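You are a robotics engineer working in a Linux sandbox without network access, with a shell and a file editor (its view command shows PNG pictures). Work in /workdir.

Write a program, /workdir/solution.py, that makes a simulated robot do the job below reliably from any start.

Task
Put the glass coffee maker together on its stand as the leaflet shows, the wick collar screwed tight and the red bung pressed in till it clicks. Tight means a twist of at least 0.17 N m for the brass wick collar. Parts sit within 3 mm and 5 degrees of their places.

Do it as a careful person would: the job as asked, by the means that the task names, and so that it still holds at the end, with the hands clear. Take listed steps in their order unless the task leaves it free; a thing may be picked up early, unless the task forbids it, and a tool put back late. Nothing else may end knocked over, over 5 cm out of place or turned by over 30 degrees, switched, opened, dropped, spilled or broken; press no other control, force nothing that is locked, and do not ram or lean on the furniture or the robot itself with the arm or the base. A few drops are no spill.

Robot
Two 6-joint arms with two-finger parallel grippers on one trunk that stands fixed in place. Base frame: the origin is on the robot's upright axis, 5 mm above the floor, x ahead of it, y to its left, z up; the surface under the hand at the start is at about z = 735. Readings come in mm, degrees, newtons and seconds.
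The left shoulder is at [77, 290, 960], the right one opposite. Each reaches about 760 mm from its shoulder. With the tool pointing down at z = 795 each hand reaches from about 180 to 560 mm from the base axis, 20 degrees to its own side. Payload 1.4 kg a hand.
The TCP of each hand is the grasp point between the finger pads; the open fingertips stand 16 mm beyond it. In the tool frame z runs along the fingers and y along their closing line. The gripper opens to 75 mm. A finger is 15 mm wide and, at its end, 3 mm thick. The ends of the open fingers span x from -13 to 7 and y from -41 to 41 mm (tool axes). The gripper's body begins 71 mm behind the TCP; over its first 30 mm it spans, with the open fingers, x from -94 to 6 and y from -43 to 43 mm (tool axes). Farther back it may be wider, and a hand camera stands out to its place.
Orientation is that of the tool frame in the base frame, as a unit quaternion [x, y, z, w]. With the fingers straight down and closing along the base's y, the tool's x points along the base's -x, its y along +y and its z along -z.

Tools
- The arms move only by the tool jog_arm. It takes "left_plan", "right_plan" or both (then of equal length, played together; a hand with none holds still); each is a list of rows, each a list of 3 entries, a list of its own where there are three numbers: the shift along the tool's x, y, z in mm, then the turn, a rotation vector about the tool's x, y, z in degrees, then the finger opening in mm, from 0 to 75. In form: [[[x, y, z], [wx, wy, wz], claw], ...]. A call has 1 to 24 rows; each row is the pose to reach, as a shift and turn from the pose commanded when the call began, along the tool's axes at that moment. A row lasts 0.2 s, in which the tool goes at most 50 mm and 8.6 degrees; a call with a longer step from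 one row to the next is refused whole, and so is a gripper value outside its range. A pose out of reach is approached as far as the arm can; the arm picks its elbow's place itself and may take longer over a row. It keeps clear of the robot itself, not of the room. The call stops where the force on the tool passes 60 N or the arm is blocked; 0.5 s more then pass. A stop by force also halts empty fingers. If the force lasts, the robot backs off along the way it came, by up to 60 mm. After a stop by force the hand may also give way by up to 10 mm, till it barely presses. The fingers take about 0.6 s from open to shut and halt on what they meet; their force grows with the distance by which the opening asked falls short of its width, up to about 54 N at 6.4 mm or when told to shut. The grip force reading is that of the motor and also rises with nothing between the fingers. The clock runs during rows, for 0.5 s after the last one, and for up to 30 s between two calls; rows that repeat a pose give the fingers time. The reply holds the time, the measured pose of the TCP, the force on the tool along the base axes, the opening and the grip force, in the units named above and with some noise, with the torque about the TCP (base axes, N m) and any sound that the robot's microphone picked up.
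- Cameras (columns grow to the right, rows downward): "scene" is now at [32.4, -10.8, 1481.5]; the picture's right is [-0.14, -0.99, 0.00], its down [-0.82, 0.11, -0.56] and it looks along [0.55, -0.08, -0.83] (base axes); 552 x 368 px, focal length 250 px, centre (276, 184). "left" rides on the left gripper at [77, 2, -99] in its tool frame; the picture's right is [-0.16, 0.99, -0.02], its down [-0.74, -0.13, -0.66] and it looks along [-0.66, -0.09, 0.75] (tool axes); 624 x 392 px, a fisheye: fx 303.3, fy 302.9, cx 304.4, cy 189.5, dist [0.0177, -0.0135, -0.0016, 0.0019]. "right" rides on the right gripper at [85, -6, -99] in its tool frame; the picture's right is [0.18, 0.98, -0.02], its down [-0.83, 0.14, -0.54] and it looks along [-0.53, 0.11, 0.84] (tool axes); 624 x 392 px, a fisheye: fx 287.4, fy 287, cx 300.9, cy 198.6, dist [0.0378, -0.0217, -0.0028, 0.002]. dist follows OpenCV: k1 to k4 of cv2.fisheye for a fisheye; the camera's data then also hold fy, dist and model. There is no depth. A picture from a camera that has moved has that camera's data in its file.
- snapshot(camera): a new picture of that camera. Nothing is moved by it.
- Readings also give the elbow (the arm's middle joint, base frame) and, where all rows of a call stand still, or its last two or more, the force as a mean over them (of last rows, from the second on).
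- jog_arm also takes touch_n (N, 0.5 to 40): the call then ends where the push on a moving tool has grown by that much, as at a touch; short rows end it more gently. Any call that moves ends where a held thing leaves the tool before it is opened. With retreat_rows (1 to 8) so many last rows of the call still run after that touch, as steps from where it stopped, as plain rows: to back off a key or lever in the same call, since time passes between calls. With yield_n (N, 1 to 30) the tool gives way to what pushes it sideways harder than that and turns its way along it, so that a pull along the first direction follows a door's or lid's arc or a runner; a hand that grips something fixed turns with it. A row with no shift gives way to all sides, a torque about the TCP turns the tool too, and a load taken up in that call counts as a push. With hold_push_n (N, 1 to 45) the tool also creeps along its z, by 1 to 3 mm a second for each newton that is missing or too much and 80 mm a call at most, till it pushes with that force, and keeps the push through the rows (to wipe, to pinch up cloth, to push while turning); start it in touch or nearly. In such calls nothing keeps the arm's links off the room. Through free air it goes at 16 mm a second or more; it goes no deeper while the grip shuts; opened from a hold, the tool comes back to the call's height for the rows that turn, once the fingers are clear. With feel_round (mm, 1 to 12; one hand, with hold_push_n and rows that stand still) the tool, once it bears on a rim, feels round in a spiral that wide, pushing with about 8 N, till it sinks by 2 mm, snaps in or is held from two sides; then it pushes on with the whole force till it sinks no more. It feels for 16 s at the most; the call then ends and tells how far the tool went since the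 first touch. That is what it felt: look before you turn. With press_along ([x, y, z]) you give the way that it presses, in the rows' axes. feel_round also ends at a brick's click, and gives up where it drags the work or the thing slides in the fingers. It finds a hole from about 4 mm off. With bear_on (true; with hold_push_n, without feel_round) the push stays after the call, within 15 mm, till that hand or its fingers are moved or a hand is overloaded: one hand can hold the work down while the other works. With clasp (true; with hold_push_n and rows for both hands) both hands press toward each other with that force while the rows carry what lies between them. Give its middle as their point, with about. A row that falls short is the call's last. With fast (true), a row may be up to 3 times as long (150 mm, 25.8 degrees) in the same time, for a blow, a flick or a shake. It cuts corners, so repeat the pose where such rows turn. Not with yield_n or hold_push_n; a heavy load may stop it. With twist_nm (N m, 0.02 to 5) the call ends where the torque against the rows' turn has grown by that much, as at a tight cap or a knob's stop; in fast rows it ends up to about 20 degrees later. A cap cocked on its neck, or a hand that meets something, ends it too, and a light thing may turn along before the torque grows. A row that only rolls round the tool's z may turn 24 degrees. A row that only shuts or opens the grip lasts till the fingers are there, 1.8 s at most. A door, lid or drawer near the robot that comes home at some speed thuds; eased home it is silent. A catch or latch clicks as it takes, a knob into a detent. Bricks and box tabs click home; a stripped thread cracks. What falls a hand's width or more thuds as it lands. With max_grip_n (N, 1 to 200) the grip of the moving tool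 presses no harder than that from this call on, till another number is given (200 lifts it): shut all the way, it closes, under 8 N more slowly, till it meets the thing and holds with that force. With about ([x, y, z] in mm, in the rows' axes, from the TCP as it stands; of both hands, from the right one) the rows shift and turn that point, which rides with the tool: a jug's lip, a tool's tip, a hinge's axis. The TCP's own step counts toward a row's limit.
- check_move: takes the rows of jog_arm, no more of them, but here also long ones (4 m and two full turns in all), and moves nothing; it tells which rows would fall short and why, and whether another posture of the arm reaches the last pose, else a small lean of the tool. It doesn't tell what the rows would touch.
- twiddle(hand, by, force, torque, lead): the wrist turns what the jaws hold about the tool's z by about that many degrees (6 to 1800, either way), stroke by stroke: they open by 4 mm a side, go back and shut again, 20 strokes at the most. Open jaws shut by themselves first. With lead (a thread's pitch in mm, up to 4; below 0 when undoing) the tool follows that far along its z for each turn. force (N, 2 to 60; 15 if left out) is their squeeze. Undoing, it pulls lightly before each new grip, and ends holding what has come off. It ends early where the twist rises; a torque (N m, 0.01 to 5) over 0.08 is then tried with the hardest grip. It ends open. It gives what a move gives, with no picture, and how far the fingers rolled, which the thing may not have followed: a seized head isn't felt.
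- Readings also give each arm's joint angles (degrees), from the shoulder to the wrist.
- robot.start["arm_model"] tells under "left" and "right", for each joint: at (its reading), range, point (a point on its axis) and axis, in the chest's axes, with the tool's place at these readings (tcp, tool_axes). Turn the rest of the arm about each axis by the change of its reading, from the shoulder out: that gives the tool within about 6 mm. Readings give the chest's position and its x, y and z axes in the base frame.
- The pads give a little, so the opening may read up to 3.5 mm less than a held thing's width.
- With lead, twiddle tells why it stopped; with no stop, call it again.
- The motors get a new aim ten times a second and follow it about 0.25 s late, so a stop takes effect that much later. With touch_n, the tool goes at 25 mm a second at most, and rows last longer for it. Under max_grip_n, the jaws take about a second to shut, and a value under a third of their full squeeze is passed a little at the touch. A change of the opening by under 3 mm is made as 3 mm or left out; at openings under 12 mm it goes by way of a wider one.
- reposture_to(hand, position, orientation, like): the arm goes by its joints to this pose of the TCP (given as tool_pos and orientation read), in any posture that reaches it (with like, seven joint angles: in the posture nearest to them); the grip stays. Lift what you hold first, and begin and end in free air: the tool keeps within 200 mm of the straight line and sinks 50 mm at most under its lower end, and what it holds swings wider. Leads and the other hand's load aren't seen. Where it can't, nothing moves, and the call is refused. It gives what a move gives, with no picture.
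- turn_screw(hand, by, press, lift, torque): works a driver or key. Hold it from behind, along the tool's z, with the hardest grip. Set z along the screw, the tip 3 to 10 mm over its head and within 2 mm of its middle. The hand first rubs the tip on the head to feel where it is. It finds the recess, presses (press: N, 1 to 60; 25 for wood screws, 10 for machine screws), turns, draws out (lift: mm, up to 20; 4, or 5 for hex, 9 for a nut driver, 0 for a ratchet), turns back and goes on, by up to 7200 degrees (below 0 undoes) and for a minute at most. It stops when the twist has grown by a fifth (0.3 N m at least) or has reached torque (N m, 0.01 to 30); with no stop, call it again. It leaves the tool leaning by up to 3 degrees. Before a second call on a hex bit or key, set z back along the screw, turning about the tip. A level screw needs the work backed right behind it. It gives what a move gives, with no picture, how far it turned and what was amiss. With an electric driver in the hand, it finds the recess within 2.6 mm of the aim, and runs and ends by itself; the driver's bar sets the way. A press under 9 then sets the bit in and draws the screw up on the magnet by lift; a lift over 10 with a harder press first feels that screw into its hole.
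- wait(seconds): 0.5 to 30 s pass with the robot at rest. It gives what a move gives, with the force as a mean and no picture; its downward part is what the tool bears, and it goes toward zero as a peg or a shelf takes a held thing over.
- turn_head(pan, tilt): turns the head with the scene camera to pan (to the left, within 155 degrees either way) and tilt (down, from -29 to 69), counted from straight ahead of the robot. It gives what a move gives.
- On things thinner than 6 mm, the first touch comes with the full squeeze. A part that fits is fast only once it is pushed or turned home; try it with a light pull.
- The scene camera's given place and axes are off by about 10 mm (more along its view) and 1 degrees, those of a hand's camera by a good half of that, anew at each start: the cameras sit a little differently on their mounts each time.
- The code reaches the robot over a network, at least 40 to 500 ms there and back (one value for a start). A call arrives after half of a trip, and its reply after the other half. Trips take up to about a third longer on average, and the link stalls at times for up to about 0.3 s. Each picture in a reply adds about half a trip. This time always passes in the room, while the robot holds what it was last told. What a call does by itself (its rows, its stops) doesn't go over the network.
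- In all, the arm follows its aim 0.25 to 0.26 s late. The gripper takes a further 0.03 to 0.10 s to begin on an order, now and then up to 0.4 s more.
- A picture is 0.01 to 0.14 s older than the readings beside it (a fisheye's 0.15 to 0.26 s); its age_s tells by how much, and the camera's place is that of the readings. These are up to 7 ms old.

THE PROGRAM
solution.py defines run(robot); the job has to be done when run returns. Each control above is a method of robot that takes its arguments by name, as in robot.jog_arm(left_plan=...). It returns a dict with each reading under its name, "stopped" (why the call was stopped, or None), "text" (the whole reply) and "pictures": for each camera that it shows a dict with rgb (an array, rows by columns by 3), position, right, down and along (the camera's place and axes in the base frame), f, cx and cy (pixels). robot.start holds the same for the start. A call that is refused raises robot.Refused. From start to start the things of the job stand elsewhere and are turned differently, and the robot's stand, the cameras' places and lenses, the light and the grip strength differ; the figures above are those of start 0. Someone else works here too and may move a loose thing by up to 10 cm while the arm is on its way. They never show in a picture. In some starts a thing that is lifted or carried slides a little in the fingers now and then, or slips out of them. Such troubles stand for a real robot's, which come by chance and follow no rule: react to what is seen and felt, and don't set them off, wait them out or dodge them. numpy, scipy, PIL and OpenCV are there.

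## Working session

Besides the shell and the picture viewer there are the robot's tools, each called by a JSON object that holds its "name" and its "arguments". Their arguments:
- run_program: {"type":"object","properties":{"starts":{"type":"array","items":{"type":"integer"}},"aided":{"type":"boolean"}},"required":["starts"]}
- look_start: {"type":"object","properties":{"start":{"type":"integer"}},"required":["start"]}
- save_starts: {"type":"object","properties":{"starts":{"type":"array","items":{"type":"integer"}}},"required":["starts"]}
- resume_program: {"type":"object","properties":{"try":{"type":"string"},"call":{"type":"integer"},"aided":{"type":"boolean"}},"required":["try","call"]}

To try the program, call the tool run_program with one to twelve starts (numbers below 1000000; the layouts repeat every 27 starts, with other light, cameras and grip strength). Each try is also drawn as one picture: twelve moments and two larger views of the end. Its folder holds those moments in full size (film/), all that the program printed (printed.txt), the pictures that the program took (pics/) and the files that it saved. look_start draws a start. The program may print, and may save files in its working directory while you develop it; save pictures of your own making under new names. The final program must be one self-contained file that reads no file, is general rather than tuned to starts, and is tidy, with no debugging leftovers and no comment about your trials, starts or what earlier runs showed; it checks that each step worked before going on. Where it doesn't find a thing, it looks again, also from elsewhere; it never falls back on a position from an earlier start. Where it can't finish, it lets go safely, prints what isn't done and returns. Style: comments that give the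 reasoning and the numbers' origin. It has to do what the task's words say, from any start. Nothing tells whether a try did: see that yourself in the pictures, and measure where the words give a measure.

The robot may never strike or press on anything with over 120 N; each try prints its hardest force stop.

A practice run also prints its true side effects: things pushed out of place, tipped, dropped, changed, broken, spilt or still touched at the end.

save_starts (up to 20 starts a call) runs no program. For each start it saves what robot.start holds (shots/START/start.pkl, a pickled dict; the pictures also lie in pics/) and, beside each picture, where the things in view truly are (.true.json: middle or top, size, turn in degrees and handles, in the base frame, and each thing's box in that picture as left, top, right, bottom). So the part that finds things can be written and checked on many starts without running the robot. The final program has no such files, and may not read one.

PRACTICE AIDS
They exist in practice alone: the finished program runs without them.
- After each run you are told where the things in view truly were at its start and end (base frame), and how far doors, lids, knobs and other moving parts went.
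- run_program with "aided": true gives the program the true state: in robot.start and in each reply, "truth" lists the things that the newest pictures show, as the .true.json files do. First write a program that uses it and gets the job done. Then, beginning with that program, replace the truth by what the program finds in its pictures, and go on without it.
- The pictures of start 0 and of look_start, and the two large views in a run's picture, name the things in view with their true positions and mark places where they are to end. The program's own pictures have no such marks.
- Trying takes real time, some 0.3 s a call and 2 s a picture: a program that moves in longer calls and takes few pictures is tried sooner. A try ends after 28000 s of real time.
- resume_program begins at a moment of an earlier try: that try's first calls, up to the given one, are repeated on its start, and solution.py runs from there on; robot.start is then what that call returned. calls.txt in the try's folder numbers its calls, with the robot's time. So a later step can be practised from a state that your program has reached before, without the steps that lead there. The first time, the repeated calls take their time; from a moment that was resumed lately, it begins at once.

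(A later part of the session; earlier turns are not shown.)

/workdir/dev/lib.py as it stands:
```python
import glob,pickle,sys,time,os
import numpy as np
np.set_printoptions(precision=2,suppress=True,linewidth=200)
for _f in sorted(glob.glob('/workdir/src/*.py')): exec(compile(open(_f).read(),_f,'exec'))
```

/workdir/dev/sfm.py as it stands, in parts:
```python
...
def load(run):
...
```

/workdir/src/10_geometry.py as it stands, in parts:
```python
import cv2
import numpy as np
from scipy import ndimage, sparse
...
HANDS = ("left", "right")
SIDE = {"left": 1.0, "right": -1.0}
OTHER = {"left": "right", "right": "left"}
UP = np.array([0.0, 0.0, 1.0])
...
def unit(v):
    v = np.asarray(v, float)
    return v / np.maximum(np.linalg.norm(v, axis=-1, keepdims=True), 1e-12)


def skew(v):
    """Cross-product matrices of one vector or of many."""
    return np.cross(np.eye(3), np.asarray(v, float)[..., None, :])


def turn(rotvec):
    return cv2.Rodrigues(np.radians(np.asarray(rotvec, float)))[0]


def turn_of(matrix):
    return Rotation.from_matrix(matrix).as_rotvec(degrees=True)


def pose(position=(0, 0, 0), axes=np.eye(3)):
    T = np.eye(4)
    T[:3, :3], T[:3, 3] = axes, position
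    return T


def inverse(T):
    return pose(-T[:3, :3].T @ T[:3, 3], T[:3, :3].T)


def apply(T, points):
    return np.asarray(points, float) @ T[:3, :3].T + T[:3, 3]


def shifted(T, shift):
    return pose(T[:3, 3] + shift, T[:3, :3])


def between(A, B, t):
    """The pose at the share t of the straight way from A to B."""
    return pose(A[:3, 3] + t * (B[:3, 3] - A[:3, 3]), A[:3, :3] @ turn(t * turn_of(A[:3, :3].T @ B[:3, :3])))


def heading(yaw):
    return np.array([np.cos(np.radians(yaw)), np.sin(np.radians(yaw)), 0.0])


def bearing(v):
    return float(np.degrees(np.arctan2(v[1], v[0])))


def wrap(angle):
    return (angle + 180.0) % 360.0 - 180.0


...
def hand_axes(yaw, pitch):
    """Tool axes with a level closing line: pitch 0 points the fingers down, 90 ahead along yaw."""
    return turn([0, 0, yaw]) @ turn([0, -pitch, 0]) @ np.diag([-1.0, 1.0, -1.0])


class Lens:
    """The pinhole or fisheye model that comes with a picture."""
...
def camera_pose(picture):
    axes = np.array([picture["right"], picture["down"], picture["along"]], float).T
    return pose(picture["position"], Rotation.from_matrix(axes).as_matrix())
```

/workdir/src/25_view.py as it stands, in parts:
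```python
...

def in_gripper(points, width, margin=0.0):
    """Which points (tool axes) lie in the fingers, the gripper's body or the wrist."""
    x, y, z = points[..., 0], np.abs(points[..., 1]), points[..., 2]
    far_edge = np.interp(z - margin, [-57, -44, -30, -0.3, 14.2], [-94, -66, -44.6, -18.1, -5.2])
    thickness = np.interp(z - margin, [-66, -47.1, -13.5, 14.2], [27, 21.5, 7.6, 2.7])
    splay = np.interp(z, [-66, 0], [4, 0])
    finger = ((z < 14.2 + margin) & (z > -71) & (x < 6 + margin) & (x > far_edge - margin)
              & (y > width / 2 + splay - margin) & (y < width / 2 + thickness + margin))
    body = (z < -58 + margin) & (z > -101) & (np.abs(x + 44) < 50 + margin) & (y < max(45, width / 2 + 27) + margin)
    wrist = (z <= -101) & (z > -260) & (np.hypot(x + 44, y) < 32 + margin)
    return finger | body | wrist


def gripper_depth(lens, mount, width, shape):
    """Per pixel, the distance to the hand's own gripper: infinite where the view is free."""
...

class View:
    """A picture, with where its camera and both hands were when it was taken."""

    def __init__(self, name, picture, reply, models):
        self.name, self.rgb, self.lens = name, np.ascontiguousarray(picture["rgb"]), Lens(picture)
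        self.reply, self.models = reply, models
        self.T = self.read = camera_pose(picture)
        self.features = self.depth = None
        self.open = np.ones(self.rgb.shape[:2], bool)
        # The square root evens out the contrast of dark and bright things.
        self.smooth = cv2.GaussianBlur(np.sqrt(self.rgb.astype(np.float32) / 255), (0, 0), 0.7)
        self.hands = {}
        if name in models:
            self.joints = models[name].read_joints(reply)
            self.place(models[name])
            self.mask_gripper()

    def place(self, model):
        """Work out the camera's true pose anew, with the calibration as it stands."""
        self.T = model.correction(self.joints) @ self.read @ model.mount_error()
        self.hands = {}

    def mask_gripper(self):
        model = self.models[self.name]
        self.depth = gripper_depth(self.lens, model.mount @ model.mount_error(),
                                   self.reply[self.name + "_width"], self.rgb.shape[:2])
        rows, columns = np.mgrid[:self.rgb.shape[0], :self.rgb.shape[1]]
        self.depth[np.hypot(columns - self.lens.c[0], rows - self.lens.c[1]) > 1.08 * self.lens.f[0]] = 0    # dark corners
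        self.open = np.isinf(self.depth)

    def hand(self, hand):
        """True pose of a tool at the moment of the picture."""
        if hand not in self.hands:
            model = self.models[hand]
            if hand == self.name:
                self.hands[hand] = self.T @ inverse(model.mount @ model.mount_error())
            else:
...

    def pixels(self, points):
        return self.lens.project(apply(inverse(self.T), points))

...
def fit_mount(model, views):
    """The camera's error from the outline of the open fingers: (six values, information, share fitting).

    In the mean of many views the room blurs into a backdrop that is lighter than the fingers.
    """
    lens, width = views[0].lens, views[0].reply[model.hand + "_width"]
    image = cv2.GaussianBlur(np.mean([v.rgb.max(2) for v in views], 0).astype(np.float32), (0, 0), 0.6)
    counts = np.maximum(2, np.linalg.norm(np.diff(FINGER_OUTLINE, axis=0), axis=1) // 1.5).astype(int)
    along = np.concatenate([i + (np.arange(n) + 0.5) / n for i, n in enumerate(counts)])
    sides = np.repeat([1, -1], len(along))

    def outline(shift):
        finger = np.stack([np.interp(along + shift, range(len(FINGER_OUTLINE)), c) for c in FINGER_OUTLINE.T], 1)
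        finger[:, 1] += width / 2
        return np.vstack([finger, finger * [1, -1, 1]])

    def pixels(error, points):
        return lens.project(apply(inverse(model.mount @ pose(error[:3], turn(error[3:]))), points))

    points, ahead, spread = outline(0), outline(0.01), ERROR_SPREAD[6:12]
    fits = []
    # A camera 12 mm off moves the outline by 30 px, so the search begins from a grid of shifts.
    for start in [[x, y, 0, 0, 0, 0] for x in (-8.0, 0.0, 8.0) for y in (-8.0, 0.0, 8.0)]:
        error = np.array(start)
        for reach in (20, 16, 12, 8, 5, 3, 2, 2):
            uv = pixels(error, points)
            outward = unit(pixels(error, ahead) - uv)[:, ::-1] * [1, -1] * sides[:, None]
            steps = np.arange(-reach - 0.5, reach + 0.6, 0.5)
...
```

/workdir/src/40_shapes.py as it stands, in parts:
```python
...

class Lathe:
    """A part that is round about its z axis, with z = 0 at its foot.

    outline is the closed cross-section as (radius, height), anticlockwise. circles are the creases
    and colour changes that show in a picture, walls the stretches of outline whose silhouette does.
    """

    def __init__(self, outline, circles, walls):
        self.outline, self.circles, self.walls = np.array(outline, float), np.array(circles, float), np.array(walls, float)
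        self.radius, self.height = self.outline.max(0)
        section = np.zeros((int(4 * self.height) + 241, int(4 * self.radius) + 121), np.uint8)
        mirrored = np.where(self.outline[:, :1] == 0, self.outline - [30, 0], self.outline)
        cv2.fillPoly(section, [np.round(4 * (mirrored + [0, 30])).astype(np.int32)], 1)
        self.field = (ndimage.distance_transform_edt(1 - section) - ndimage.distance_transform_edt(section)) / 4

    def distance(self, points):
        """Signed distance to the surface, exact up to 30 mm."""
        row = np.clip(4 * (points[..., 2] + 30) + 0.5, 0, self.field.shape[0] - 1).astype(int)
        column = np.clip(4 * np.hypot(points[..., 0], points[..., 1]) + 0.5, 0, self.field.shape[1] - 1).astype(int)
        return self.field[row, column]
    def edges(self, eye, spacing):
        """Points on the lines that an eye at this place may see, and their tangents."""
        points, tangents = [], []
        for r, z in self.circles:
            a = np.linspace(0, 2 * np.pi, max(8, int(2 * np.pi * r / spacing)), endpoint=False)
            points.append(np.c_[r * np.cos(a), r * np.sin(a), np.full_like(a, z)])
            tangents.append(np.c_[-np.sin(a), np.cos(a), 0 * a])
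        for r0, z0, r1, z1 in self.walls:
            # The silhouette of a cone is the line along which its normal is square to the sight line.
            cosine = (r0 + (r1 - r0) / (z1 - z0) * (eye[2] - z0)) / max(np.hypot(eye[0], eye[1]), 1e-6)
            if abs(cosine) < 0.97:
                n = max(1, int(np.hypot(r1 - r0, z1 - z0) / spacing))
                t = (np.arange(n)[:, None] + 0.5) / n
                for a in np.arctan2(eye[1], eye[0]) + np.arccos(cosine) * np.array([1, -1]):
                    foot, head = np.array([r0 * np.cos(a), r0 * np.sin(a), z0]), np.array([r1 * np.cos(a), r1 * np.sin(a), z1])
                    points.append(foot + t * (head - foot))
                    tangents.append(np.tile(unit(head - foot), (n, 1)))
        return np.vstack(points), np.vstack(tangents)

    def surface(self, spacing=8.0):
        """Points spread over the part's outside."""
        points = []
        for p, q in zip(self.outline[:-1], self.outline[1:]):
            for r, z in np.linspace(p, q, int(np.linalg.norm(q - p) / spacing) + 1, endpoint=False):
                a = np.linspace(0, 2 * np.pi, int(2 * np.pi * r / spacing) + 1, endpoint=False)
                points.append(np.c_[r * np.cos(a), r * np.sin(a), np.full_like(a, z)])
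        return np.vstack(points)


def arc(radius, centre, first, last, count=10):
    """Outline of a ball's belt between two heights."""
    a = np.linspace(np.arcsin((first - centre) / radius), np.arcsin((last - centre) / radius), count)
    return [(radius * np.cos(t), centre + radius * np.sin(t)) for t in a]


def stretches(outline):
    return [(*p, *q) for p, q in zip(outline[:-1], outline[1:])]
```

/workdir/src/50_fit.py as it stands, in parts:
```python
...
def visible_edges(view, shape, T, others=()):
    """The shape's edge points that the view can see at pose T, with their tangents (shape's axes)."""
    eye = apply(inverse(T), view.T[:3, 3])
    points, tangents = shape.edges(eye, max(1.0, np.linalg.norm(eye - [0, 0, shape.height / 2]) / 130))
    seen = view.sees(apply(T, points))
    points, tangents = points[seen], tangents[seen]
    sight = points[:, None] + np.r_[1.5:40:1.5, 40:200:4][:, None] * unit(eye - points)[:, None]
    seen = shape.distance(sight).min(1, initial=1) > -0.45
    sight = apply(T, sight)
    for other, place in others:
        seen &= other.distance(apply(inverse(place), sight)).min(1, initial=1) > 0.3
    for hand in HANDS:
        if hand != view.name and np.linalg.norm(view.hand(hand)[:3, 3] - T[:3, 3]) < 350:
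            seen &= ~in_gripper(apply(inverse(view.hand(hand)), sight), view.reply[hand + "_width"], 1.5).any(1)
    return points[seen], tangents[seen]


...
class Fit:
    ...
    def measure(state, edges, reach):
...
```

```bash
cd /workdir && cp -r src src_old && cat > src/20_arm.py <<'EOF'


# ---------------------------------------------------------------- arm model

REAL_JOINTS = [0, 1, 3, 4, 5, 6]    # the third of the seven readings is a joint that this arm lacks
# Masses (kg) of the links beyond joints 2 to 6, estimated from their size, and the give of each
# joint (degrees per N m) that, with these masses, accounts for the sag that the cameras measure.
LINK_MASS = np.array([1.4, 1.0, 0.45, 0.4, 0.7])
JOINT_GIVE = np.array([0.0, 0.05, 0.04, 0.2, 0.8, 0.0])
BACKLASH = np.array([0.08, 0, 0, 0, 0, 0])    # degrees either way; gravity takes it up in the other joints
OFFSETS, CAMERA, SAG, FOOTING = slice(0, 6), slice(6, 12), 12, slice(13, 18)


class ArmModel:
    """Kinematics of one arm, and the errors of its readings as far as they are calibrated.

    `error` holds the joints' constant offsets, the camera's shift and turn in its own axes, the
    relative size of the sag under gravity less one, and the shift and tilt of the arm's foot.
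    """

    def __init__(self, start, hand):
        model = start["arm_model"][hand]
        chest = pose(start["chest position"], nearest_turn(np.array(start["chest axes"]).T))
        self.hand = hand
        self.home = np.array(model["at"])[REAL_JOINTS]
        self.limits = np.array(model["range"])[REAL_JOINTS]
        self.points = apply(chest, np.array(model["point"])[REAL_JOINTS])
        self.axes = unit(np.array(model["axis"])[REAL_JOINTS] @ chest[:3, :3].T)
        self.tool = chest @ pose(model["tcp"], nearest_turn(np.array(model["tool_axes"]).T))
        self.base = self.points[0] * [1, 1, 0]
        self.error = np.zeros(18)
        self.mount = inverse(self.read_pose(start)) @ camera_pose(start["pictures"][hand])

    def read_pose(self, reply):
        return pose(reply[self.hand + "_tool_pos"], Rotation.from_quat(reply[self.hand + "_orientation"]).as_matrix())

    def read_joints(self, reply):
        """The motors' angles; the tool's pose gives them more finely than their own readings."""
        rounded = np.array(reply[self.hand + "_joint angles"])[REAL_JOINTS]
        joints = self.invert(self.read_pose(reply), rounded)
        return rounded if joints is None else joints

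    def chain(self, joints):
        """The tool's pose, and a point on each joint's axis with that axis."""
        R, t, points, axes = np.eye(3), np.zeros(3), np.zeros((6, 3)), np.zeros((6, 3))
        for i in range(6):
            points[i], axes[i] = R @ self.points[i] + t, R @ self.axes[i]
            R = R @ turn(self.axes[i] * (joints[i] - self.home[i]))
            t = points[i] - R @ self.points[i]
        return pose(t, R) @ self.tool, points, axes

    def invert(self, target, guess):
        """The chain's angles for a pose, or None (damped least squares; 1 degree counts as 3.5 mm)."""
        joints, last = np.array(guess, float), np.inf
        for _ in range(40):
            T, points, axes = self.chain(joints)
            miss = np.r_[target[:3, 3] - T[:3, 3], 3.5 * turn_of(target[:3, :3] @ T[:3, :3].T)]
            size = np.linalg.norm(miss)
            if size < 0.02 or abs(last - size) < 1e-3 * size:
                break
            J = np.radians(np.vstack([(skew(axes) @ (T[:3, 3] - points)[..., None])[..., 0].T, 200 * axes.T]))
            step = np.linalg.solve(J.T @ J + 0.01 * np.eye(6), J.T @ miss)
            joints, last = joints + step * min(1, 25 / np.abs(step).max()), size
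            joints = np.clip(joints, self.limits[:, 0] - 8, self.limits[:, 1] + 8)
        return joints if size < 0.2 else None

    def sag(self, joints):
        T, points, axes = self.chain(joints)
        centres = np.vstack([(points[1:4] + points[2:5]) / 2, points[5], apply(T, [-40, 0, -95])])
        moments = np.cumsum((centres * LINK_MASS[:, None])[::-1], 0)[::-1]
        masses = np.cumsum(LINK_MASS[::-1])[::-1]
        torque = (skew(moments - masses[:, None] * points[1:]) @ (-9.81e-3 * UP) * axes[1:]).sum(1)
        return JOINT_GIVE * np.r_[0, torque]

    def deviation(self, joints):
        return self.error[OFFSETS] + (1 + self.error[SAG]) * self.sag(joints)

    def footing(self):
        R = turn([*self.error[FOOTING][3:], 0])
        return pose(self.points[0] - R @ self.points[0] + self.error[FOOTING][:3], R)

    def true_chain(self, joints):
        """As chain, but where the arm truly is at these angles of its motors."""
        T, points, axes = self.chain(joints + self.deviation(joints))
        footing = self.footing()
        return footing @ T, apply(footing, points), axes @ footing[:3, :3].T

    def camera(self):
        """The camera's true pose in the tool frame."""
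        return self.mount @ pose(self.error[CAMERA][:3], turn(self.error[CAMERA][3:]))

    def solve(self, target, guess):
        """Motor angles that truly put the tool at the target, or None."""
        links = self.invert(inverse(self.footing()) @ target, guess)
        return None if links is None else links - self.deviation(links - self.error[OFFSETS])

    def slack(self, joints):
        """Degrees left to the nearest joint limit; the elbow is straight at 14, and stiff near it."""
        low = np.maximum(self.limits[:, 0], [-180, -180, 22, -180, 8, -180])
        return float(np.minimum(joints - low, self.limits[:, 1] - joints).min())
EOF
python3 - <<'EOF'
import re
p='/workdir/src/10_geometry.py';s=open(p).read()
s=s.replace('''def pose(position''','''def nearest_turn(matrix):
    """The rotation that a matrix of rounded figures stands for."""
    return Rotation.from_matrix(matrix).as_matrix()


def pose(position''')
s=s.replace('''    axes = np.array([picture["right"], picture["down"], picture["along"]], float).T
    return pose(picture["position"], Rotation.from_matrix(axes).as_matrix())''','''    return pose(picture["position"], nearest_turn(np.array([picture["right"], picture["down"], picture["along"]]).T))''')
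open(p,'w').write(s)

p='/workdir/src/25_view.py';s=open(p).read()
a=s.index('class View:');b=s.index('    def pixels(self, points):')
s=s[:a]+'''class View:
    """A picture, with where its camera and both hands were when it was taken."""

    def __init__(self, name, picture, models, joints, widths):
        self.name, self.rgb, self.lens = name, np.ascontiguousarray(picture["rgb"]), Lens(picture)
        self.models, self.joints, self.widths = models, dict(joints), dict(widths)
        self.T = camera_pose(picture)
        self.features = self.depth = None
        self.open = np.ones(self.rgb.shape[:2], bool)
        # The square root evens out the contrast of dark and bright things.
        self.smooth = cv2.GaussianBlur(np.sqrt(self.rgb.astype(np.float32) / 255), (0, 0), 0.7)
        self.place()
        if name in HANDS:
            self.mask_gripper()

    def place(self):
        """Work out the true poses of the hands and the camera anew, with the calibration as it stands."""
        self.arms = {hand: self.models[hand].true_chain(self.joints[hand]) for hand in HANDS}
        self.hands = {hand: arm[0] for hand, arm in self.arms.items()}
        if self.name in HANDS:
            self.T = self.hands[self.name] @ self.models[self.name].camera()

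    def mask_gripper(self):
        self.depth = gripper_depth(self.lens, self.models[self.name].camera(), self.widths[self.name], self.rgb.shape[:2])
        rows, columns = np.mgrid[:self.rgb.shape[0], :self.rgb.shape[1]]
        self.depth[np.hypot(columns - self.lens.c[0], rows - self.lens.c[1]) > 1.08 * self.lens.f[0]] = 0    # dark corners
        self.open = np.isinf(self.depth)

'''+s[b:]
s=s.replace('views[0].reply[model.hand + "_width"]','views[0].widths[model.hand]').replace('ERROR_SPREAD[6:12]','ERROR_SPREAD[CAMERA]')
open(p,'w').write(s)
p='/workdir/src/50_fit.py';s=open(p).read()
s=s.replace('view.hand(hand)','view.hands[hand]').replace('view.reply[hand + "_width"]','view.widths[hand]')
open(p,'w').write(s)
EOF
cat > src/45_parts.py <<'EOF'


def box_distance(points, centre, half, rounding=0.0):
    """Signed distance to an upright box with rounded corners."""
    q = np.abs(points - centre) - half + [rounding, rounding, 0]
    level = np.hypot(*np.maximum(q[..., :2], 0).T).T + np.minimum(q[..., :2].max(-1), 0) - rounding
    return np.hypot(np.maximum(level, 0), np.maximum(q[..., 2], 0)) + np.minimum(np.maximum(level, q[..., 2]), 0)


class Stand:
    """The stand, with its origin on the table under the ring's middle and x toward its post.

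    The guide for the burner is a U of low rails that opens toward -x.
    """

    PLATE_TOP, RING_TOP = 13.0, 84.0
    radius, height = 115.0, 90.0
    ring = Lathe([(29.5, 74.5), (37, 74.5), (37, 84), (30.5, 84)],
                 circles=[(37, 84), (37, 74.5), (30.5, 84), (29.5, 74.5)], walls=[(37, 74.5, 37, 84)])
    post = Lathe([(0, 13), (9, 13), (9, 20), (5.2, 23), (5.2, 86), (0, 90)], circles=[], walls=[(5.2, 25, 5.2, 72)])
    post_place = np.array([53.0, 0.0, 0.0])
    # Straight edges of the half with y > 0: plate's top and foot, rails' top and foot, lead-in.
    lines = np.array([(-97, 0, 13, -97, 40, 13), (-79, 58, 13, 55, 58, 13), (73, 40, 13, 73, 0, 13),
                      (-97, 0, 0, -97, 40, 0), (-79, 58, 0, 55, 58, 0),
                      (-20, 26.4, 19, 25, 26.4, 19), (26.5, 25, 19, 26.5, 0, 19),
                      (-20, 26.4, 13, 25, 26.4, 13), (26.5, 25, 13, 26.5, 0, 13), (-40, 31.5, 19, -24, 27.2, 19)], float)

    def distance(self, points):
        half = np.where([False, True, False], np.abs(points), points)
        return np.min([box_distance(points, [-12, 0, 6.5], [85, 58, 6.5], 18),
                       self.ring.distance(points), self.post.distance(points - self.post_place),
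                       box_distance(points, [44, 0, 79], [8, 5, 4.5]),
                       box_distance(half, [5, 30.5, 16], [28, 4.1, 3]), box_distance(half, [-33, 34, 16], [10, 4.5, 3]),
                       box_distance(points, [30, 0, 16], [3.5, 34, 3])], 0)

    def edges(self, eye, spacing):
        ring, post = self.ring.edges(eye, spacing), self.post.edges(eye - self.post_place, spacing)
        points, tangents = [ring[0], post[0] + self.post_place], [ring[1], post[1]]
        for line in np.vstack([self.lines, self.lines * [1, -1, 1, 1, -1, 1]]):
            count = int(np.linalg.norm(line[3:] - line[:3]) / spacing) + 1
            points.append(line[:3] + (np.arange(count)[:, None] + 0.5) / count * (line[3:] - line[:3]))
            tangents.append(np.tile(unit(line[3:] - line[:3]), (count, 1)))
        return np.vstack(points), np.vstack(tangents)


# All sizes are measured from close pictures of the parts, good to about half a millimetre.
GLOBE_BALL = arc(44.3, 42.5, 13.0, 81.0)
SHAPES = {
    "stand": Stand(),
    "collar": Lathe([(0, 0), (15, 0), (15, 12.5), (11, 14.3), (3.7, 14.5), (3.7, 19.5), (2, 22), (0, 22)],
                    circles=[(15, 0), (15, 12.5), (3.7, 14.5)], walls=[(15, 0, 15, 12.5), (3.7, 14.5, 3.7, 19.5)]),
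    "burner": Lathe([(0, 0), (26, 0), (26, 23.2), (19.5, 30), (10, 31), (10, 38), (6.5, 38), (6.5, 25), (0, 25)],
                    circles=[(26, 0), (26, 23.2), (10, 38), (6.5, 38)],
                    walls=[(26, 0, 26, 23.2), (26, 23.2, 19.5, 30), (10, 31, 10, 38)]),
    "bung": Lathe([(7, 0), (15.2, 0), (17.4, 4), (17.4, 14.3), (22, 14.3), (22, 26.7), (8, 26.7), (7, 23)],
                  circles=[(15.2, 0), (22, 14.3), (22, 26.7), (8, 26.7)], walls=[(17.4, 4, 17.4, 14.3), (22, 14.3, 22, 26.7)]),
    "lid": Lathe([(0, 0), (30, 0), (30, 6.6), (38, 6.6), (38, 9.6), (10, 16), (11, 18), (11, 33), (8, 35), (0, 35)],
                 circles=[(30, 0), (38, 6.6), (38, 9.6), (11, 33)], walls=[(11, 18, 11, 33)]),
    "globe": Lathe([(0, 0), (27, 0), (28, 9), (36, 9), (36, 11.3)] + GLOBE_BALL
                   + [(20.5, 93), (21.2, 93), (21.2, 122.3), (20.5, 125), (17.7, 125), (17.7, 85), (0, 85)],
                   circles=[(27, 0), (36, 9), (36, 11.3), (21.2, 93), (21.2, 122.3), (17.7, 125)],
                   walls=[(21.2, 93, 21.2, 122.3)] + stretches(GLOBE_BALL)),
    "funnel": Lathe([(4.5, 0), (6.5, 0), (6.5, 100), (13, 100), (13, 111), (36, 138), (36, 184), (36.7, 184), (36.7, 192),
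                     (33, 192), (33, 139), (4.5, 108)],
                    circles=[(36.7, 184), (36.7, 192), (33, 192)],
                    walls=[(36.7, 184, 36.7, 192), (36, 138, 36, 184), (13, 111, 36, 138), (13, 100, 13, 111)]),
    "rod": Lathe([(0, 0), (3.5, 0), (3.5, 24), (11.3, 35), (3.8, 42), (3.8, 77), (6.6, 79), (6.6, 96), (3.7, 97.5), (0, 97.5)],
                 circles=[(3.7, 97.5)], walls=[(5.4, 26, 11.3, 35), (11.3, 35, 3.8, 42), (3.8, 42, 3.8, 77), (6.6, 79, 6.6, 96)]),
}
EOF
python3 - <<'EOF'
p='/workdir/src/40_shapes.py';s=open(p).read()
s=s.replace('''self.outline, self.circles, self.walls = np.array(outline, float), np.array(circles, float), np.array(walls, float)''','''self.outline, self.circles, self.walls = np.array(outline, float), circles, walls''')
s=s.replace('''        points, tangents = [], []
        for r, z in self.circles:''','''        points, tangents = [np.zeros((0, 3))], [np.zeros((0, 3))]
        for r, z in self.circles:''')
open(p,'w').write(s)
EOF
python3 - <<'EOF'
import pickle,numpy as np,glob
for run in ('004_start0','004_start5','005_start0'):
    st,log=pickle.load(open(f'/workdir/runs/{run}/log.pkl','rb'))
    for n,k,r in log:
        t=[t for t in r.get('truth') or [] if 'leaflet' in t['name']]
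        if t: print(t);break
import json
for s in range(14):
    for f in glob.glob(f'/workdir/shots/{s}/pics/*.true.json'):
        t=[t for t in json.load(open(f))['things'] if 'leaflet' in t['name']]
        if t: print(s,t[0]);break
EOF
```

```text
[{'name': 'leaflet', 'centre': [777.0, 139.0, 868.0], 'size': [420.0, 193.0, 265.0], 'yaw': -104.0, 'tilt': 0, 'foot_top_z': [735.0, 1000.0]}]
[{'name': 'leaflet', 'centre': [735.0, 159.0, 865.0], 'size': [420.0, 193.0, 265.0], 'yaw': -89.0, 'tilt': 0, 'foot_top_z': [732.0, 998.0]}]
[{'name': 'leaflet', 'centre': [777.0, 139.0, 868.0], 'size': [420.0, 193.0, 265.0], 'yaw': -104.0, 'tilt': 0, 'foot_top_z': [735.0, 1000.0]}]
3 {'name': 'leaflet', 'centre': [773.0, 162.0, 872.0], 'size': [420.0, 193.0, 265.0], 'yaw': -83.0, 'tilt': 0, 'foot_top_z': [740.0, 1005.0], 'box': [124, 52, 273, 156]}
6 {'name': 'leaflet', 'centre': [728.0, 216.0, 870.0], 'size': [420.0, 193.0, 265.0], 'yaw': -83.0, 'tilt': 0, 'foot_top_z': [737.0, 1002.0], 'box': [140, 67, 274, 163]}
9 {'name': 'leaflet', 'centre': [758.0, 215.0, 870.0], 'size': [420.0, 193.0, 265.0], 'yaw': -88.0, 'tilt': 0, 'foot_top_z': [738.0, 1003.0], 'box': [170, 68, 286, 149]}
10 {'name': 'leaflet', 'centre': [713.0, 252.0, 863.0], 'size': [420.0, 193.0, 265.0], 'yaw': -82.0, 'tilt': 0, 'foot_top_z': [730.0, 996.0], 'box': [65, 86, 232, 202]}
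11 {'name': 'leaflet', 'centre': [713.0, 292.0, 869.0], 'size': [420.0, 193.0, 265.0], 'yaw': -90.0, 'tilt': 0, 'foot_top_z': [736.0, 1001.0], 'box': [145, 71, 268, 158]}
12 {'name': 'leaflet', 'centre': [712.0, 276.0, 868.0], 'size': [420.0, 193.0, 265.0], 'yaw': -98.0, 'tilt': 0, 'foot_top_z': [736.0, 1001.0], 'box': [133, 64, 267, 161]}
13 {'name': 'leaflet', 'centre': [760.0, 356.0, 871.0], 'size': [420.0, 193.0, 265.0], 'yaw': -83.0, 'tilt': 0, 'foot_top_z': [738.0, 1003.0], 'box': [125, 57, 254, 143]}
```

```bash
cd /workdir && python3 - <<'EOF'
p='/workdir/src/40_shapes.py';s=open(p).read()
a=s.index('    def distance(self, points):');b=s.index('    def edges(self, eye, spacing):')
s=s[:a]+'''    def distance(self, points):
        """Signed distance to the surface, from a table in quarter millimetres that reaches 30 mm out."""
        row, column = 4 * (points[..., 2] + 30), 4 * np.hypot(points[..., 0], points[..., 1])
        i, j = np.clip(row, 0, self.field.shape[0] - 1), np.minimum(column, self.field.shape[1] - 1)
        return self.field[(i + 0.5).astype(int), (j + 0.5).astype(int)] + np.hypot(row - i, column - j) / 4

'''+s[b:]
open(p,'w').write(s)
EOF
cat > src/60_world.py <<'EOF'


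# --------------------------------------------------------- room and planning

class Trouble(Exception):
    """A step that did not work out."""


@lru_cache(maxsize=None)
def gripper_points(width):
    """Points over the fingers and the gripper's body (tool axes); the fingers' come first."""
    points = []
    for z in (14.2, 10, 5, 0, -6, -13.5, -21, -30, -38, -47, -57, -66):
        far = np.interp(z, *FINGER_FAR_EDGE)
        for x in np.linspace(far, 6, int((6 - far) / 9) + 2):
            for y in (np.interp(z, *FINGER_SPLAY), np.interp(z, *FINGER_THICKNESS)):
                points += [(x, width / 2 + y, z), (x, -width / 2 - y, z)]
    body = np.stack(np.meshgrid(np.linspace(-94, 6, 9), np.linspace(-44, 44, 8), [-71, -86, -101]), -1).reshape(-1, 3)
    on_surface = (body[:, 2] == -71) | (np.abs(body[:, 1]) == 44) | (np.abs(body[:, 0] + 44) == 50)
    return np.vstack([points, body[on_surface]])


def arm_balls(model, T, pivots):
    """Balls (centres, radii) round the camera, its bracket, the wrist and the forearm."""
    camera = model.camera()
    housing = apply(camera, [0, 0, -10])
    hand = [housing] + [(x, housing[1] * x / 70, -110) for x in (15, 30, 45, 60)] + [(-44, 0, -125), (-44, 0, -160)]
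    forearm = np.linspace(pivots[3], pivots[2], 6)
    return np.vstack([apply(T, hand), (pivots[3] + pivots[4]) / 2, forearm]), np.array([16] + [8] * 4 + [38] * 3 + [48] * 6)


class World:
    """Where things are believed to be."""

    def __init__(self):
        self.table = None      # height of the table's top
        self.places = {}       # pose of each part that is not in a hand
        self.fixtures = []     # (shape, pose) of what only has to be kept clear of
        self.far = np.inf      # x beyond which nothing is known

    def obstacles(self, ignore=()):
        return [(SHAPES[name], T) for name, T in self.places.items() if name not in ignore] + self.fixtures

    def clearance(self, points, radii=0.0, ignore=(), table=True):
        """Least distance from these balls to anything."""
        trunk = np.hypot(points[:, 0], points[:, 1]) - 130
        room = np.minimum(trunk, self.far - points[:, 0])
        least = (np.minimum(room, points[:, 2] - self.table) - radii if table else room - radii).min()
        for shape, T in self.obstacles(ignore):
            local = apply(inverse(T), points)
            rough = np.maximum(np.hypot(local[:, 0], local[:, 1]) - shape.radius, local[:, 2] - shape.height) - radii
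            near = rough < least
            if near.any():
                least = min(least, (shape.distance(local[near]) - np.broadcast_to(radii, near.shape)[near]).min())
        return float(least)
EOF
python3 - <<'EOF'
p='/workdir/src/25_view.py';s=open(p).read()
s=s.replace('''

def in_gripper(''','''# The same as functions of z: x of the far edge, and the inner and outer face's distance from the pad's.
FINGER_FAR_EDGE = ([-57, -44, -30, -0.3, 14.2], [-94, -66, -44.6, -18.1, -5.2])
FINGER_SPLAY = ([-66, 0], [4, 0])
FINGER_THICKNESS = ([-66, -47.1, -13.5, 14.2], [27, 21.5, 7.6, 2.7])


def in_gripper(''',1)
s=s.replace('''    far_edge = np.interp(z - margin, [-57, -44, -30, -0.3, 14.2], [-94, -66, -44.6, -18.1, -5.2])
    thickness = np.interp(z - margin, [-66, -47.1, -13.5, 14.2], [27, 21.5, 7.6, 2.7])
    splay = np.interp(z, [-66, 0], [4, 0])
''','''    far_edge, thickness = np.interp(z - margin, *FINGER_FAR_EDGE), np.interp(z - margin, *FINGER_THICKNESS)
    splay = np.interp(z, *FINGER_SPLAY)
''')
open(p,'w').write(s)
p='/workdir/src/10_geometry.py';s=open(p).read()
s=s.replace('import cv2\n','from functools import lru_cache\n\nimport cv2\n',1)
open(p,'w').write(s)
EOF
cat > src/70_rig.py <<'EOF'


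# ------------------------------------------------------------------- moving

OPEN = 75.0
ROWS = 24    # the most that a call takes


class Rig:
    """The robot as calibrated: where its hands truly are, and how to bring them somewhere."""

    def __init__(self, robot, world):
        self.robot, self.world, self.reply = robot, world, robot.start
        self.models = {hand: ArmModel(robot.start, hand) for hand in HANDS}
        self.motors = {hand: self.models[hand].read_joints(robot.start) for hand in HANDS}
        self.play = {hand: np.zeros(6) for hand in HANDS}
        self.opening = dict.fromkeys(HANDS, OPEN)    # as last ordered
        self.load = dict.fromkeys(HANDS)             # (name, pose in the tool frame) of a held part

    def call(self, name, **arguments):
        self.reply = getattr(self.robot, name)(**arguments)
        for hand in HANDS:
            motors = self.models[hand].read_joints(self.reply)
            self.play[hand] = np.clip(self.play[hand] + motors - self.motors[hand], -BACKLASH, BACKLASH)
            self.motors[hand] = motors
        return self.reply

    def joints(self, hand):
        return self.motors[hand] - self.play[hand]

    def tool(self, hand):
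        return self.models[hand].true_chain(self.joints(hand))[0]

    def width(self, hand):
        return self.reply[hand + "_width"]

    def force(self, hand):
        return np.array(self.reply[hand + "_force"])

    def look(self, camera, picture=None):
        picture = picture or self.robot.snapshot(camera=camera)["pictures"][camera]
        return View(camera, picture, self.models, {h: self.joints(h) for h in HANDS}, {h: self.width(h) for h in HANDS})

    # ---- what is free

    def solve(self, hand, T, guess=None, slack=3.0):
        """Motor angles for a true pose that keep off the joints' limits, or None."""
        model = self.models[hand]
        if guess is None:
            # Elbow up, arm turned toward the target, wrist rolled to the hand's heading.
            azimuth = bearing(T[:3, 3] - model.base)
            roll = wrap(bearing(np.cross(T[:3, 1], UP)) - azimuth)
            guess = [azimuth * model.axes[0][2], 35, 95, 0, 90, np.clip(roll, -100, 100) * SIDE[hand]]
        joints = model.solve(T, guess)
        return joints if joints is not None and model.slack(joints) >= slack else None

    def clearance(self, hand, joints, width=None, ignore=(), load=True):
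        """Least distance of the arm and what it holds from the room and the other arm."""
        model = self.models[hand]
        T, pivots, _ = model.true_chain(joints)
        points = gripper_points(round(self.width(hand) if width is None else width))
        if load and self.load[hand]:
            name, grip = self.load[hand]
            points = np.vstack([points, apply(grip, SHAPES[name].surface)])
        centres, radii = arm_balls(model, T, pivots)
        points, radii = np.vstack([centres, apply(T, points)]), np.r_[radii, np.zeros(len(points))]
        other_centres, other_radii = self.hull(OTHER[hand])
        apart = np.linalg.norm(points[:, None] - other_centres, axis=-1) - other_radii - radii[:, None]
        return min(apart.min(), self.world.clearance(points, radii, ignore))

    def hull(self, hand):
        """Balls that enclose an arm as it stands."""
        return self._hull(hand, tuple(self.motors[hand]))

    @lru_cache(maxsize=4)
    def _hull(self, hand, joints):
        T, pivots, _ = self.models[hand].true_chain(np.array(joints))
        centres, radii = arm_balls(self.models[hand], T, pivots)
        return np.vstack([centres, apply(T, [(0, 0, -10), (-44, 0, -70)])]), np.r_[radii, 55, 85]

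    def is_free(self, hand, first, last, margin):
        """Whether the joints can go straight from one posture to another; steps shrink with the clearance."""
        sweep = np.abs(np.radians(last - first)) @ [700, 700, 500, 300, 220, 130]    # mm that any point moves at most
        share = 0.0
        while share < 1:
            room = self.clearance(hand, first + share * (last - first))
            if room < margin:
                return False
            share += max(room - margin / 2, 6.0) / max(sweep, 1e-6)
        return True

    def route(self, hand, goal):
        """Postures that lead to the goal: straight if that is free, else over and behind things."""
        start, model = self.motors[hand], self.models[hand]
        margin = min(22.0, 0.8 * min(self.clearance(hand, start), self.clearance(hand, goal)) - 1)

        def detours(joints):
            T = model.true_chain(joints)[0]
            back = unit((model.base - T[:3, 3]) * [1, 1, 0])
            for up, behind in ((50, 0), (0, 60), (70, 60), (130, 20), (130, 110), (220, 40), (220, 140), (320, 80), (320, 200)):
                via = self.solve(hand, shifted(T, up * UP + behind * back), joints)
                if via is not None and self.is_free(hand, joints, via, margin):
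                    yield via

        if self.is_free(hand, start, goal, margin):
            return [goal]
        ways = [[a, b, goal] for a, b in product([start, *detours(start)], [goal, *detours(goal)])]
        for way in sorted(ways, key=lambda way: np.abs(np.diff([start] + way, axis=0))[:, :4].sum()):
            if self.is_free(hand, way[0], way[1], margin):
                return way
        return None

    # ---- moves

    def jog(self, hand, poses, **options):
        """Run through poses as the motors read them; rows are steps from where the tool has got to."""
        origin = self.models[hand].chain(self.motors[hand])[0]
        for first in range(0, len(poses), ROWS):
            steps = [inverse(origin) @ T for T in poses[first:first + ROWS]]
            rows = [[T[:3, 3].tolist(), turn_of(T[:3, :3]).tolist(), self.opening[hand]] for T in steps]
            reply = self.call("jog_arm", **{hand + "_plan": rows}, **options)
            if reply["stopped"]:
                break
            origin = poses[first + len(steps) - 1]
        return reply

    def follow(self, hand, postures, pace, rest=1, **options):
        """Go through postures at so many mm a row (a fifth as many degrees), easing in and out."""
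        model, poses = self.models[hand], []
        postures = [self.motors[hand]] + list(postures)
        for first, last in zip(postures[:-1], postures[1:]):
            shares = np.linspace(0, 1, int(np.abs(last - first).max() / 4) + 2)
            marks = [model.chain(first + share * (last - first))[0] for share in shares]
            length = np.cumsum([0] + [max(np.linalg.norm(B[:3, 3] - A[:3, 3]), 5 * np.linalg.norm(turn_of(A[:3, :3].T @ B[:3, :3])))
                                      for A, B in zip(marks[:-1], marks[1:])])
            if length[-1] > 0.01:
                count = int(length[-1] / pace) + 1
                steps = np.cumsum([0.5] + [1] * (count - 1) + [0.5]) / count if pace > 10 else np.arange(1, count + 1) / count
                poses += [model.chain(first + share * (last - first))[0] for share in np.interp(steps * length[-1], length, shares)]
        poses = poses or [model.chain(postures[0])[0]]
        return self.jog(hand, poses + poses[-1:] * rest, **options)

    def travel(self, hand, goal):
        """Bring the arm to a posture by a free way."""
        way = self.route(hand, goal)
        if way is None:
            raise Trouble(f"no free way for the {hand} arm")
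        reply = self.follow(hand, way, 28 if self.load[hand] else 38)
        if np.abs(self.motors[hand] - goal).max() > 5:
            raise Trouble(f"the {hand} arm did not get through ({reply['stopped']})")

    def line(self, hand, target):
        """Postures along the straight way to a true pose."""
        start, postures = self.tool(hand), [self.motors[hand]]
        count = int(max(np.linalg.norm(target[:3, 3] - start[:3, 3]) / 20, np.linalg.norm(turn_of(start[:3, :3].T @ target[:3, :3])) / 6)) + 1
        for share in np.arange(1, count + 1) / count:
            joints = self.solve(hand, between(start, target, share), postures[-1], slack=-3)
            if joints is None:
                raise Trouble(f"out of the {hand} arm's reach")
            postures.append(joints + self.play[hand])
        return postures[1:]

    def move(self, hand, target, pace=10.0, rest=1, **options):
        """Go straight to a true pose."""
        return self.follow(hand, self.line(hand, target), pace, rest, **options)

    def miss(self, hand, target):
        T = self.tool(hand)
        return np.linalg.norm(target[:3, 3] - T[:3, 3]), np.linalg.norm(turn_of(T[:3, :3].T @ target[:3, :3]))

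    def settle(self, hand, target, tolerance=0.5):
        """Friction stops the arm short of its aim: add what is missing until it is there."""
        for _ in range(6):
            distance, angle = self.miss(hand, target)
            if distance < tolerance and angle < tolerance:
                return
            self.move(hand, target)

    def grip(self, hand, opening, **options):
        """Order an opening, wait for the fingers and return the width that they reach."""
        self.opening[hand] = float(opening)
        self.call("jog_arm", **{hand + "_plan": [[[0, 0, 0], [0, 0, 0], float(opening)]] * 3}, **options)
        return self.width(hand)
EOF
python3 - <<'EOF'
p='/workdir/src/10_geometry.py';s=open(p).read()
s=s.replace('from functools import lru_cache\n','from functools import lru_cache\nfrom itertools import product\n',1)
open(p,'w').write(s)
p='/workdir/src/40_shapes.py';s=open(p).read()
a=s.index('    def surface(self');b=s.index('def arc(')
s=s[:a].rstrip()+'\n\n\n'+s[b:]
s=s.replace('''ndimage.distance_transform_edt(section)) / 4
''','''ndimage.distance_transform_edt(section)) / 4
        # Points 8 mm apart stand for the part when it is carried past things.
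        rings = np.vstack([np.linspace(p, q, int(np.linalg.norm(q - p) / 8) + 1, endpoint=False)
                           for p, q in zip(self.outline[:-1], self.outline[1:])])
        self.surface = np.vstack([circle(r, z, 8)[0] for r, z in rings])
''')
s=s.replace('''        for r, z in self.circles:
            a = np.linspace(0, 2 * np.pi, max(8, int(2 * np.pi * r / spacing)), endpoint=False)
            points.append(np.c_[r * np.cos(a), r * np.sin(a), np.full_like(a, z)])
            tangents.append(np.c_[-np.sin(a), np.cos(a), 0 * a])
''','''        for r, z in self.circles:
            rim, along = circle(r, z, spacing)
            points.append(rim)
            tangents.append(along)
''')
s=s.replace('''class Lathe:''','''def circle(radius, height, spacing):
    """Points round a level circle, and their tangents."""
    a = np.linspace(0, 2 * np.pi, max(8, int(2 * np.pi * radius / spacing)), endpoint=False)
    return np.c_[radius * np.cos(a), radius * np.sin(a), np.full_like(a, height)], np.c_[-np.sin(a), np.cos(a), 0 * a]


class Lathe:''')
open(p,'w').write(s)
EOF
cat > dev/t2.py <<'EOF'
exec(open('/workdir/dev/lib.py').read())
st=pickle.load(open('shots/0/start.pkl','rb'))
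class R: start=st
w=World();w.table=735;rig=Rig(R,w)
for h in HANDS:
    print(rig.motors[h],st[h+'_joint angles'])
    ok=0
    for yaw in (-80,-40,0,40,80):
        for p in (0,30,60,85):
            T=pose(rig.models[h].base+[400+p*2,-SIDE[h]*50,830 if p<70 else 1000],hand_axes(yaw,p));t=time.time();q=rig.solve(h,T);t=time.time()-t
            print(h,yaw,p,q,'%.1f ms'%(t*1e3))
t=time.time()
for i in range(100): rig.clearance('left',rig.motors['left'])
print((time.time()-t)*10,'ms')
EOF
python3 dev/t2.py
```

```text
[31.35 16.12 91.21 72.65 89.75 31.16] [31.3, 16.2, 0.0, 91.2, 72.6, 89.7, 31.2]
left -80 0 [ 12.87  38.13  87.23  53.93  90.02 -67.1 ] 1.2 ms
left -80 30 [  0.68  43.85  77.36  51.87  60.35 -77.67] 1.1 ms
left -80 60 [ -8.04  61.63  54.47  59.59  29.64 -86.02] 1.2 ms
left -80 85 None 6.8 ms
left -40 0 [ 10.2   42.99  78.75  57.52  90.02 -29.76] 1.0 ms
left -40 30 [  2.8   34.11  95.75  24.58  72.3  -33.28] 0.9 ms
left -40 60 [ -3.85  37.66 107.71 -17.65  52.98 -25.62] 1.0 ms
left -40 85 [ -6.94  29.94 101.39 -35.05  43.28  -5.32] 1.2 ms
left 0 0 [ 6.4  44.38 76.28 58.59 90.    6.43] 1.0 ms
left 0 30 [  6.84  31.76 100.44  17.11  93.46   5.96] 0.8 ms
left 0 60 [  7.13  34.09 117.43 -32.27  96.23   3.6 ] 0.8 ms
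left 0 85 [  6.95  23.13 112.8  -41.91  96.97   0.62] 1.0 ms
left 40 0 [ 2.84 41.55 81.29 56.43 89.99 42.87] 1.0 ms
left 40 30 [ 10.48  36.31  91.49  31.2  112.87  46.43] 1.0 ms
left 40 60 [ 16.73  40.76  99.69  -4.89 136.67  37.34] 1.0 ms
left 40 85 [ 19.02  34.13  93.75 -29.25 148.76   8.27] 1.2 ms
left 80 0 [ 0.91 35.98 90.9  52.42 89.98 80.95] 1.0 ms
left 80 30 [ 11.76  48.37  69.14  62.75 120.22  92.07] 1.2 ms
left 80 60 None 6.7 ms
left 80 85 None 6.7 ms
[-41.72  23.86  80.76  74.91  90.52 -41.52] [-41.7, 23.9, 0.0, 80.7, 74.9, 90.6, -41.5]
right -80 0 [ 0.97 35.97 90.92 52.4  89.98 80.94] 1.1 ms
right -80 30 [ 11.82  48.36  69.15  62.73 120.22  92.07] 1.2 ms
right -80 60 None 6.8 ms
right -80 85 None 6.8 ms
right -40 0 [ 2.9  41.54 81.31 56.4  89.99 42.88] 1.1 ms
right -40 30 [ 10.55  36.29  91.52  31.18 112.87  46.43] 1.0 ms
right -40 60 [ 16.8   40.74  99.72  -4.93 136.67  37.35] 1.0 ms
right -40 85 [ 19.09  34.13  93.79 -29.3  148.77   8.27] 1.2 ms
right 0 0 [ 6.46 44.36 76.32 58.56 90.    6.43] 1.0 ms
right 0 30 [  6.91  31.74 100.48  17.08  93.46   5.97] 0.8 ms
right 0 60 [  7.2   34.08 117.46 -32.31  96.23   3.6 ] 0.8 ms
right 0 85 [  7.02  23.13 112.83 -41.95  96.97   0.62] 1.0 ms
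right 40 0 [ 10.27  42.97  78.79  57.49  90.01 -29.76] 1.0 ms
right 40 30 [  2.86  34.1   95.79  24.54  72.29 -33.28] 0.8 ms
right 40 60 [ -3.78  37.66 107.74 -17.69  52.98 -25.62] 1.0 ms
right 40 85 [ -6.88  29.95 101.41 -35.09  43.28  -5.32] 1.2 ms
right 80 0 [ 12.93  38.11  87.28  53.9   90.02 -67.1 ] 1.0 ms
right 80 30 [  0.74  43.83  77.41  51.82  60.35 -77.67] 1.0 ms
right 80 60 [ -7.98  61.61  54.55  59.52  29.64 -86.01] 1.2 ms
right 80 85 None 6.8 ms
0.4596138000488281 ms
```

```bash
cd /workdir && cat > dev/h.py <<'EOF'
# dev harness appended after src: truth-driven world + stored calibration
import pickle,time
np.set_printoptions(precision=2,suppress=True,linewidth=200)
def tpose(t): return pose(t['centre'][:2]+[t['foot_top_z'][0]],turn([0,0,t['yaw']+90]))@pose([12.1,0,0]) if 'stand' in t['name'] else pose(t['centre'][:2]+[t['foot_top_z'][0]])
def post(r,h): return Lathe([(0,0),(r,0),(r,h),(0,h)],[],[])
class Dev(Rig):
    def __init__(s,robot,start=None):
        s.truth={};s.views=[];s.log=[]
        first=robot.start
        if start is not None:
            class R0: start=pickle.load(open(f'/workdir/shots/{start}/start.pkl','rb'))
            Rig.__init__(s,R0,World());s.robot=robot;s.reply=first
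            if 'left_tool_pos' in first:
                for h in HANDS: s.motors[h]=s.models[h].read_joints(first)
        else: Rig.__init__(s,robot,World())
        s.note(first)
        if start is None: start=0 if abs(s.truth['stand']['centre'][0]-521)<3 else 5
        s.no=start
        R,xs=pickle.load(open('/workdir/dev/all.pkl','rb'));X,P=R[(0,5).index(start)]
        for h in HANDS: s.models[h].error[:]=X[h][:18]
        w=s.world;w.table=P['burner'][2,3];w.far=680
        for n,T in P.items(): w.places[n]=T@pose([12.1,0,0]) if n=='stand' else T
        for n,r,hh in (('funnel',15,114),('rod',12,45)):
            T=pose([*w.places[n][:2,3],w.table]);w.fixtures+=[(post(r,hh),T),(post(52,17),T)]
    def note(s,r):
        for t in r.get('truth') or []: s.truth[t['name'].split()[-1]]=t
    def call(s,name,**k):
        r=Rig.call(s,name,**k);s.note(r);s.log.append((name,k,{a:b for a,b in r.items() if a!='pictures'}))
        extra={a:b for a,b in r.items() if not a.startswith(('left_','right_','chest','head','text','truth','pictures','time_s')) and b is not None}
        if extra: print('   !',extra)
        return r
    def look(s,c,picture=None):
        r=s.robot.snapshot(camera=c);s.note(r);s.fresh=[t['name'].split()[-1] for t in r.get('truth') or []]
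        v=Rig.look(s,c,r['pictures'][c]);s.views.append(dict(name=c,picture=r['pictures'][c],joints=v.joints,widths=v.widths,truth=dict(s.truth)));return v
    def say(s,h,tag=''):
        T=s.tool(h);r=s.reply
        print(f"{r['time_s']:6.1f} {tag:14s} p",T[:3,3],'z',T[:3,2]*57.3,'yaw %.1f'%bearing(np.cross(T[:3,1],UP)),'F',s.force(h),'M',r[h+'_wrist_torque'],'w',r[h+'_width'],r[h+'_grasp_force'])
    def tell(s,*names):
        for n in names: t=s.truth[n];print('      ',n,'' if n in s.fresh else '(old)',t['centre'],'yaw',t['yaw'],'tilt',t['tilt'],t['foot_top_z'])
    def goto(s,h,T):
        q=s.solve(h,T)
        if q is None: raise Trouble('unreachable')
        s.travel(h,q)
    def save(s): pickle.dump((s.robot.start,s.log,s.views,{h:s.models[h].error for h in HANDS}),open('log.pkl','wb'))
    def radial(s,h,p): return bearing(np.asarray(p)-s.models[h].base)
    def watch(s,h,c,dist=150,pitch=50,up=40,dyaw=0):
        c=np.array(c,float);R=hand_axes(s.radial(h,c)+dyaw,pitch);cam=s.models[h].camera()
        d=R@cam[:3,2]; p=c-d*(dist+100)-R@cam[:3,3]
        s.goto(h,pose(p,R))
def run(robot):
    d=Dev(robot,START)
    try: go(d)
    finally: d.save()
START=None
EOF
cat > dev/mk.sh <<'EOF'
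#!/bin/sh
# mk.sh experiment.py : build solution.py from src + harness + experiment
cd /workdir; cat src/[1-7]*.py dev/h.py "$1" > solution.py; python3 -m py_compile solution.py
EOF
chmod +x dev/mk.sh
cat > dev/x1.py <<'EOF'
def go(d):
    h='left';w=d.world
    d.goto('right',pose([250,-480,1000],hand_axes(-30,20)))
    T=pose([420,200,900],hand_axes(-15,30));d.goto(h,T);d.say(h,'arrive');print(d.tool(h)[:3,3]-T[:3,3])
    # open-loop small steps
    for ax in np.eye(3):
        for sg in (1,-1):
            o=[]
            for k in range(8):
                P=d.tool(h);A=d.models[h].chain(d.motors[h])[0];d.jog(h,[shifted(A,sg*ax*1.0)]*2);o.append(d.tool(h)[:3,3]-P[:3,3])
            print(sg*ax,np.array(o).T.round(1).tolist(),d.force(h))
    for dv in ([10,0,0],[0,10,0],[0,0,-10],[-10,-10,10]):
        T=shifted(T,dv);o=[]
        for k in range(6):
            d.move(h,T);o.append(np.round(d.miss(h,T),2).tolist())
        print(dv,o)
    # burner to a nearer spot
    B=w.places['burner'];R=hand_axes(d.radial(h,B[:3,3]),25);G=pose(B[:3,3]+[0,0,20],R)
    d.goto(h,shifted(G,[0,0,60]));d.look(h);d.tell('burner','collar')
    c=d.truth['burner']['centre']
    if np.hypot(c[0]-B[0,3],c[1]-B[1,3])>2: B=tpose(d.truth['burner']);G=pose(B[:3,3]+[0,0,20],R);w.places['burner']=B;d.goto(h,shifted(G,[0,0,60]))
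    d.move(h,G);d.settle(h,G);d.say(h,'at burner');print(d.grip(h,0));d.say(h,'gripped');d.look(h)
    d.load[h]=('burner',inverse(d.tool(h))@B);del w.places['burner']
    d.move(h,shifted(G,[0,0,60]));d.say(h,'lifted');d.look(h);d.tell('burner')
    S=np.array([390,270,w.table]);G=pose(S+[0,0,20],hand_axes(d.radial(h,S),25));d.goto(h,shifted(G,[0,0,40]));d.move(h,shifted(G,[0,0,5]));d.settle(h,shifted(G,[0,0,5]));d.say(h,'above')
    d.move(h,shifted(G,[0,0,-8]),pace=1,touch_n=4);d.say(h,'touch');B=d.tool(h)@d.load[h][1];print(B[:3,3]);d.grip(h,75);d.load[h]=None;w.places['burner']=B
    d.move(h,shifted(G,[0,0,70]));d.look(h);d.tell('burner','collar')
    # collar
    C=tpose(d.truth['collar']);w.places['collar']=C;G=pose(C[:3,3]+[0,0,17],hand_axes(d.radial(h,C[:3,3]),0));d.grip(h,55)
    d.goto(h,shifted(G,[0,0,50]));d.look(h);d.tell('collar')
    if np.linalg.norm(tpose(d.truth['collar'])[:3,3]-C[:3,3])>2: C=tpose(d.truth['collar']);w.places['collar']=C;G=pose(C[:3,3]+[0,0,17],hand_axes(d.radial(h,C[:3,3]),0));d.goto(h,shifted(G,[0,0,50]))
    d.move(h,shifted(G,[0,0,6]));d.settle(h,G);d.say(h,'at collar');d.grip(h,0);d.say(h,'gripped');d.look(h)
    d.load[h]=('collar',inverse(d.tool(h))@C);del w.places['collar'];print(d.load[h][1][:3,3])
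    d.move(h,shifted(G,[0,0,70]));d.look(h);d.tell('collar')
    G=pose(B[:3,3]+[0,0,38+17],hand_axes(d.radial(h,B[:3,3])+70,0));d.goto(h,shifted(G,[0,0,30]));d.move(h,shifted(G,[0,0,5]));d.settle(h,shifted(G,[0,0,5]));d.say(h,'above');d.look(h);d.tell('collar','burner')
    d.move(h,shifted(G,[0,0,-15]),pace=1,touch_n=4);d.say(h,'touch');d.look(h);d.tell('collar','burner')
    d.call('wait',seconds=0.5);d.say(h,'wait')
EOF
dev/mk.sh dev/x1.py
```

```text
(no output)
```

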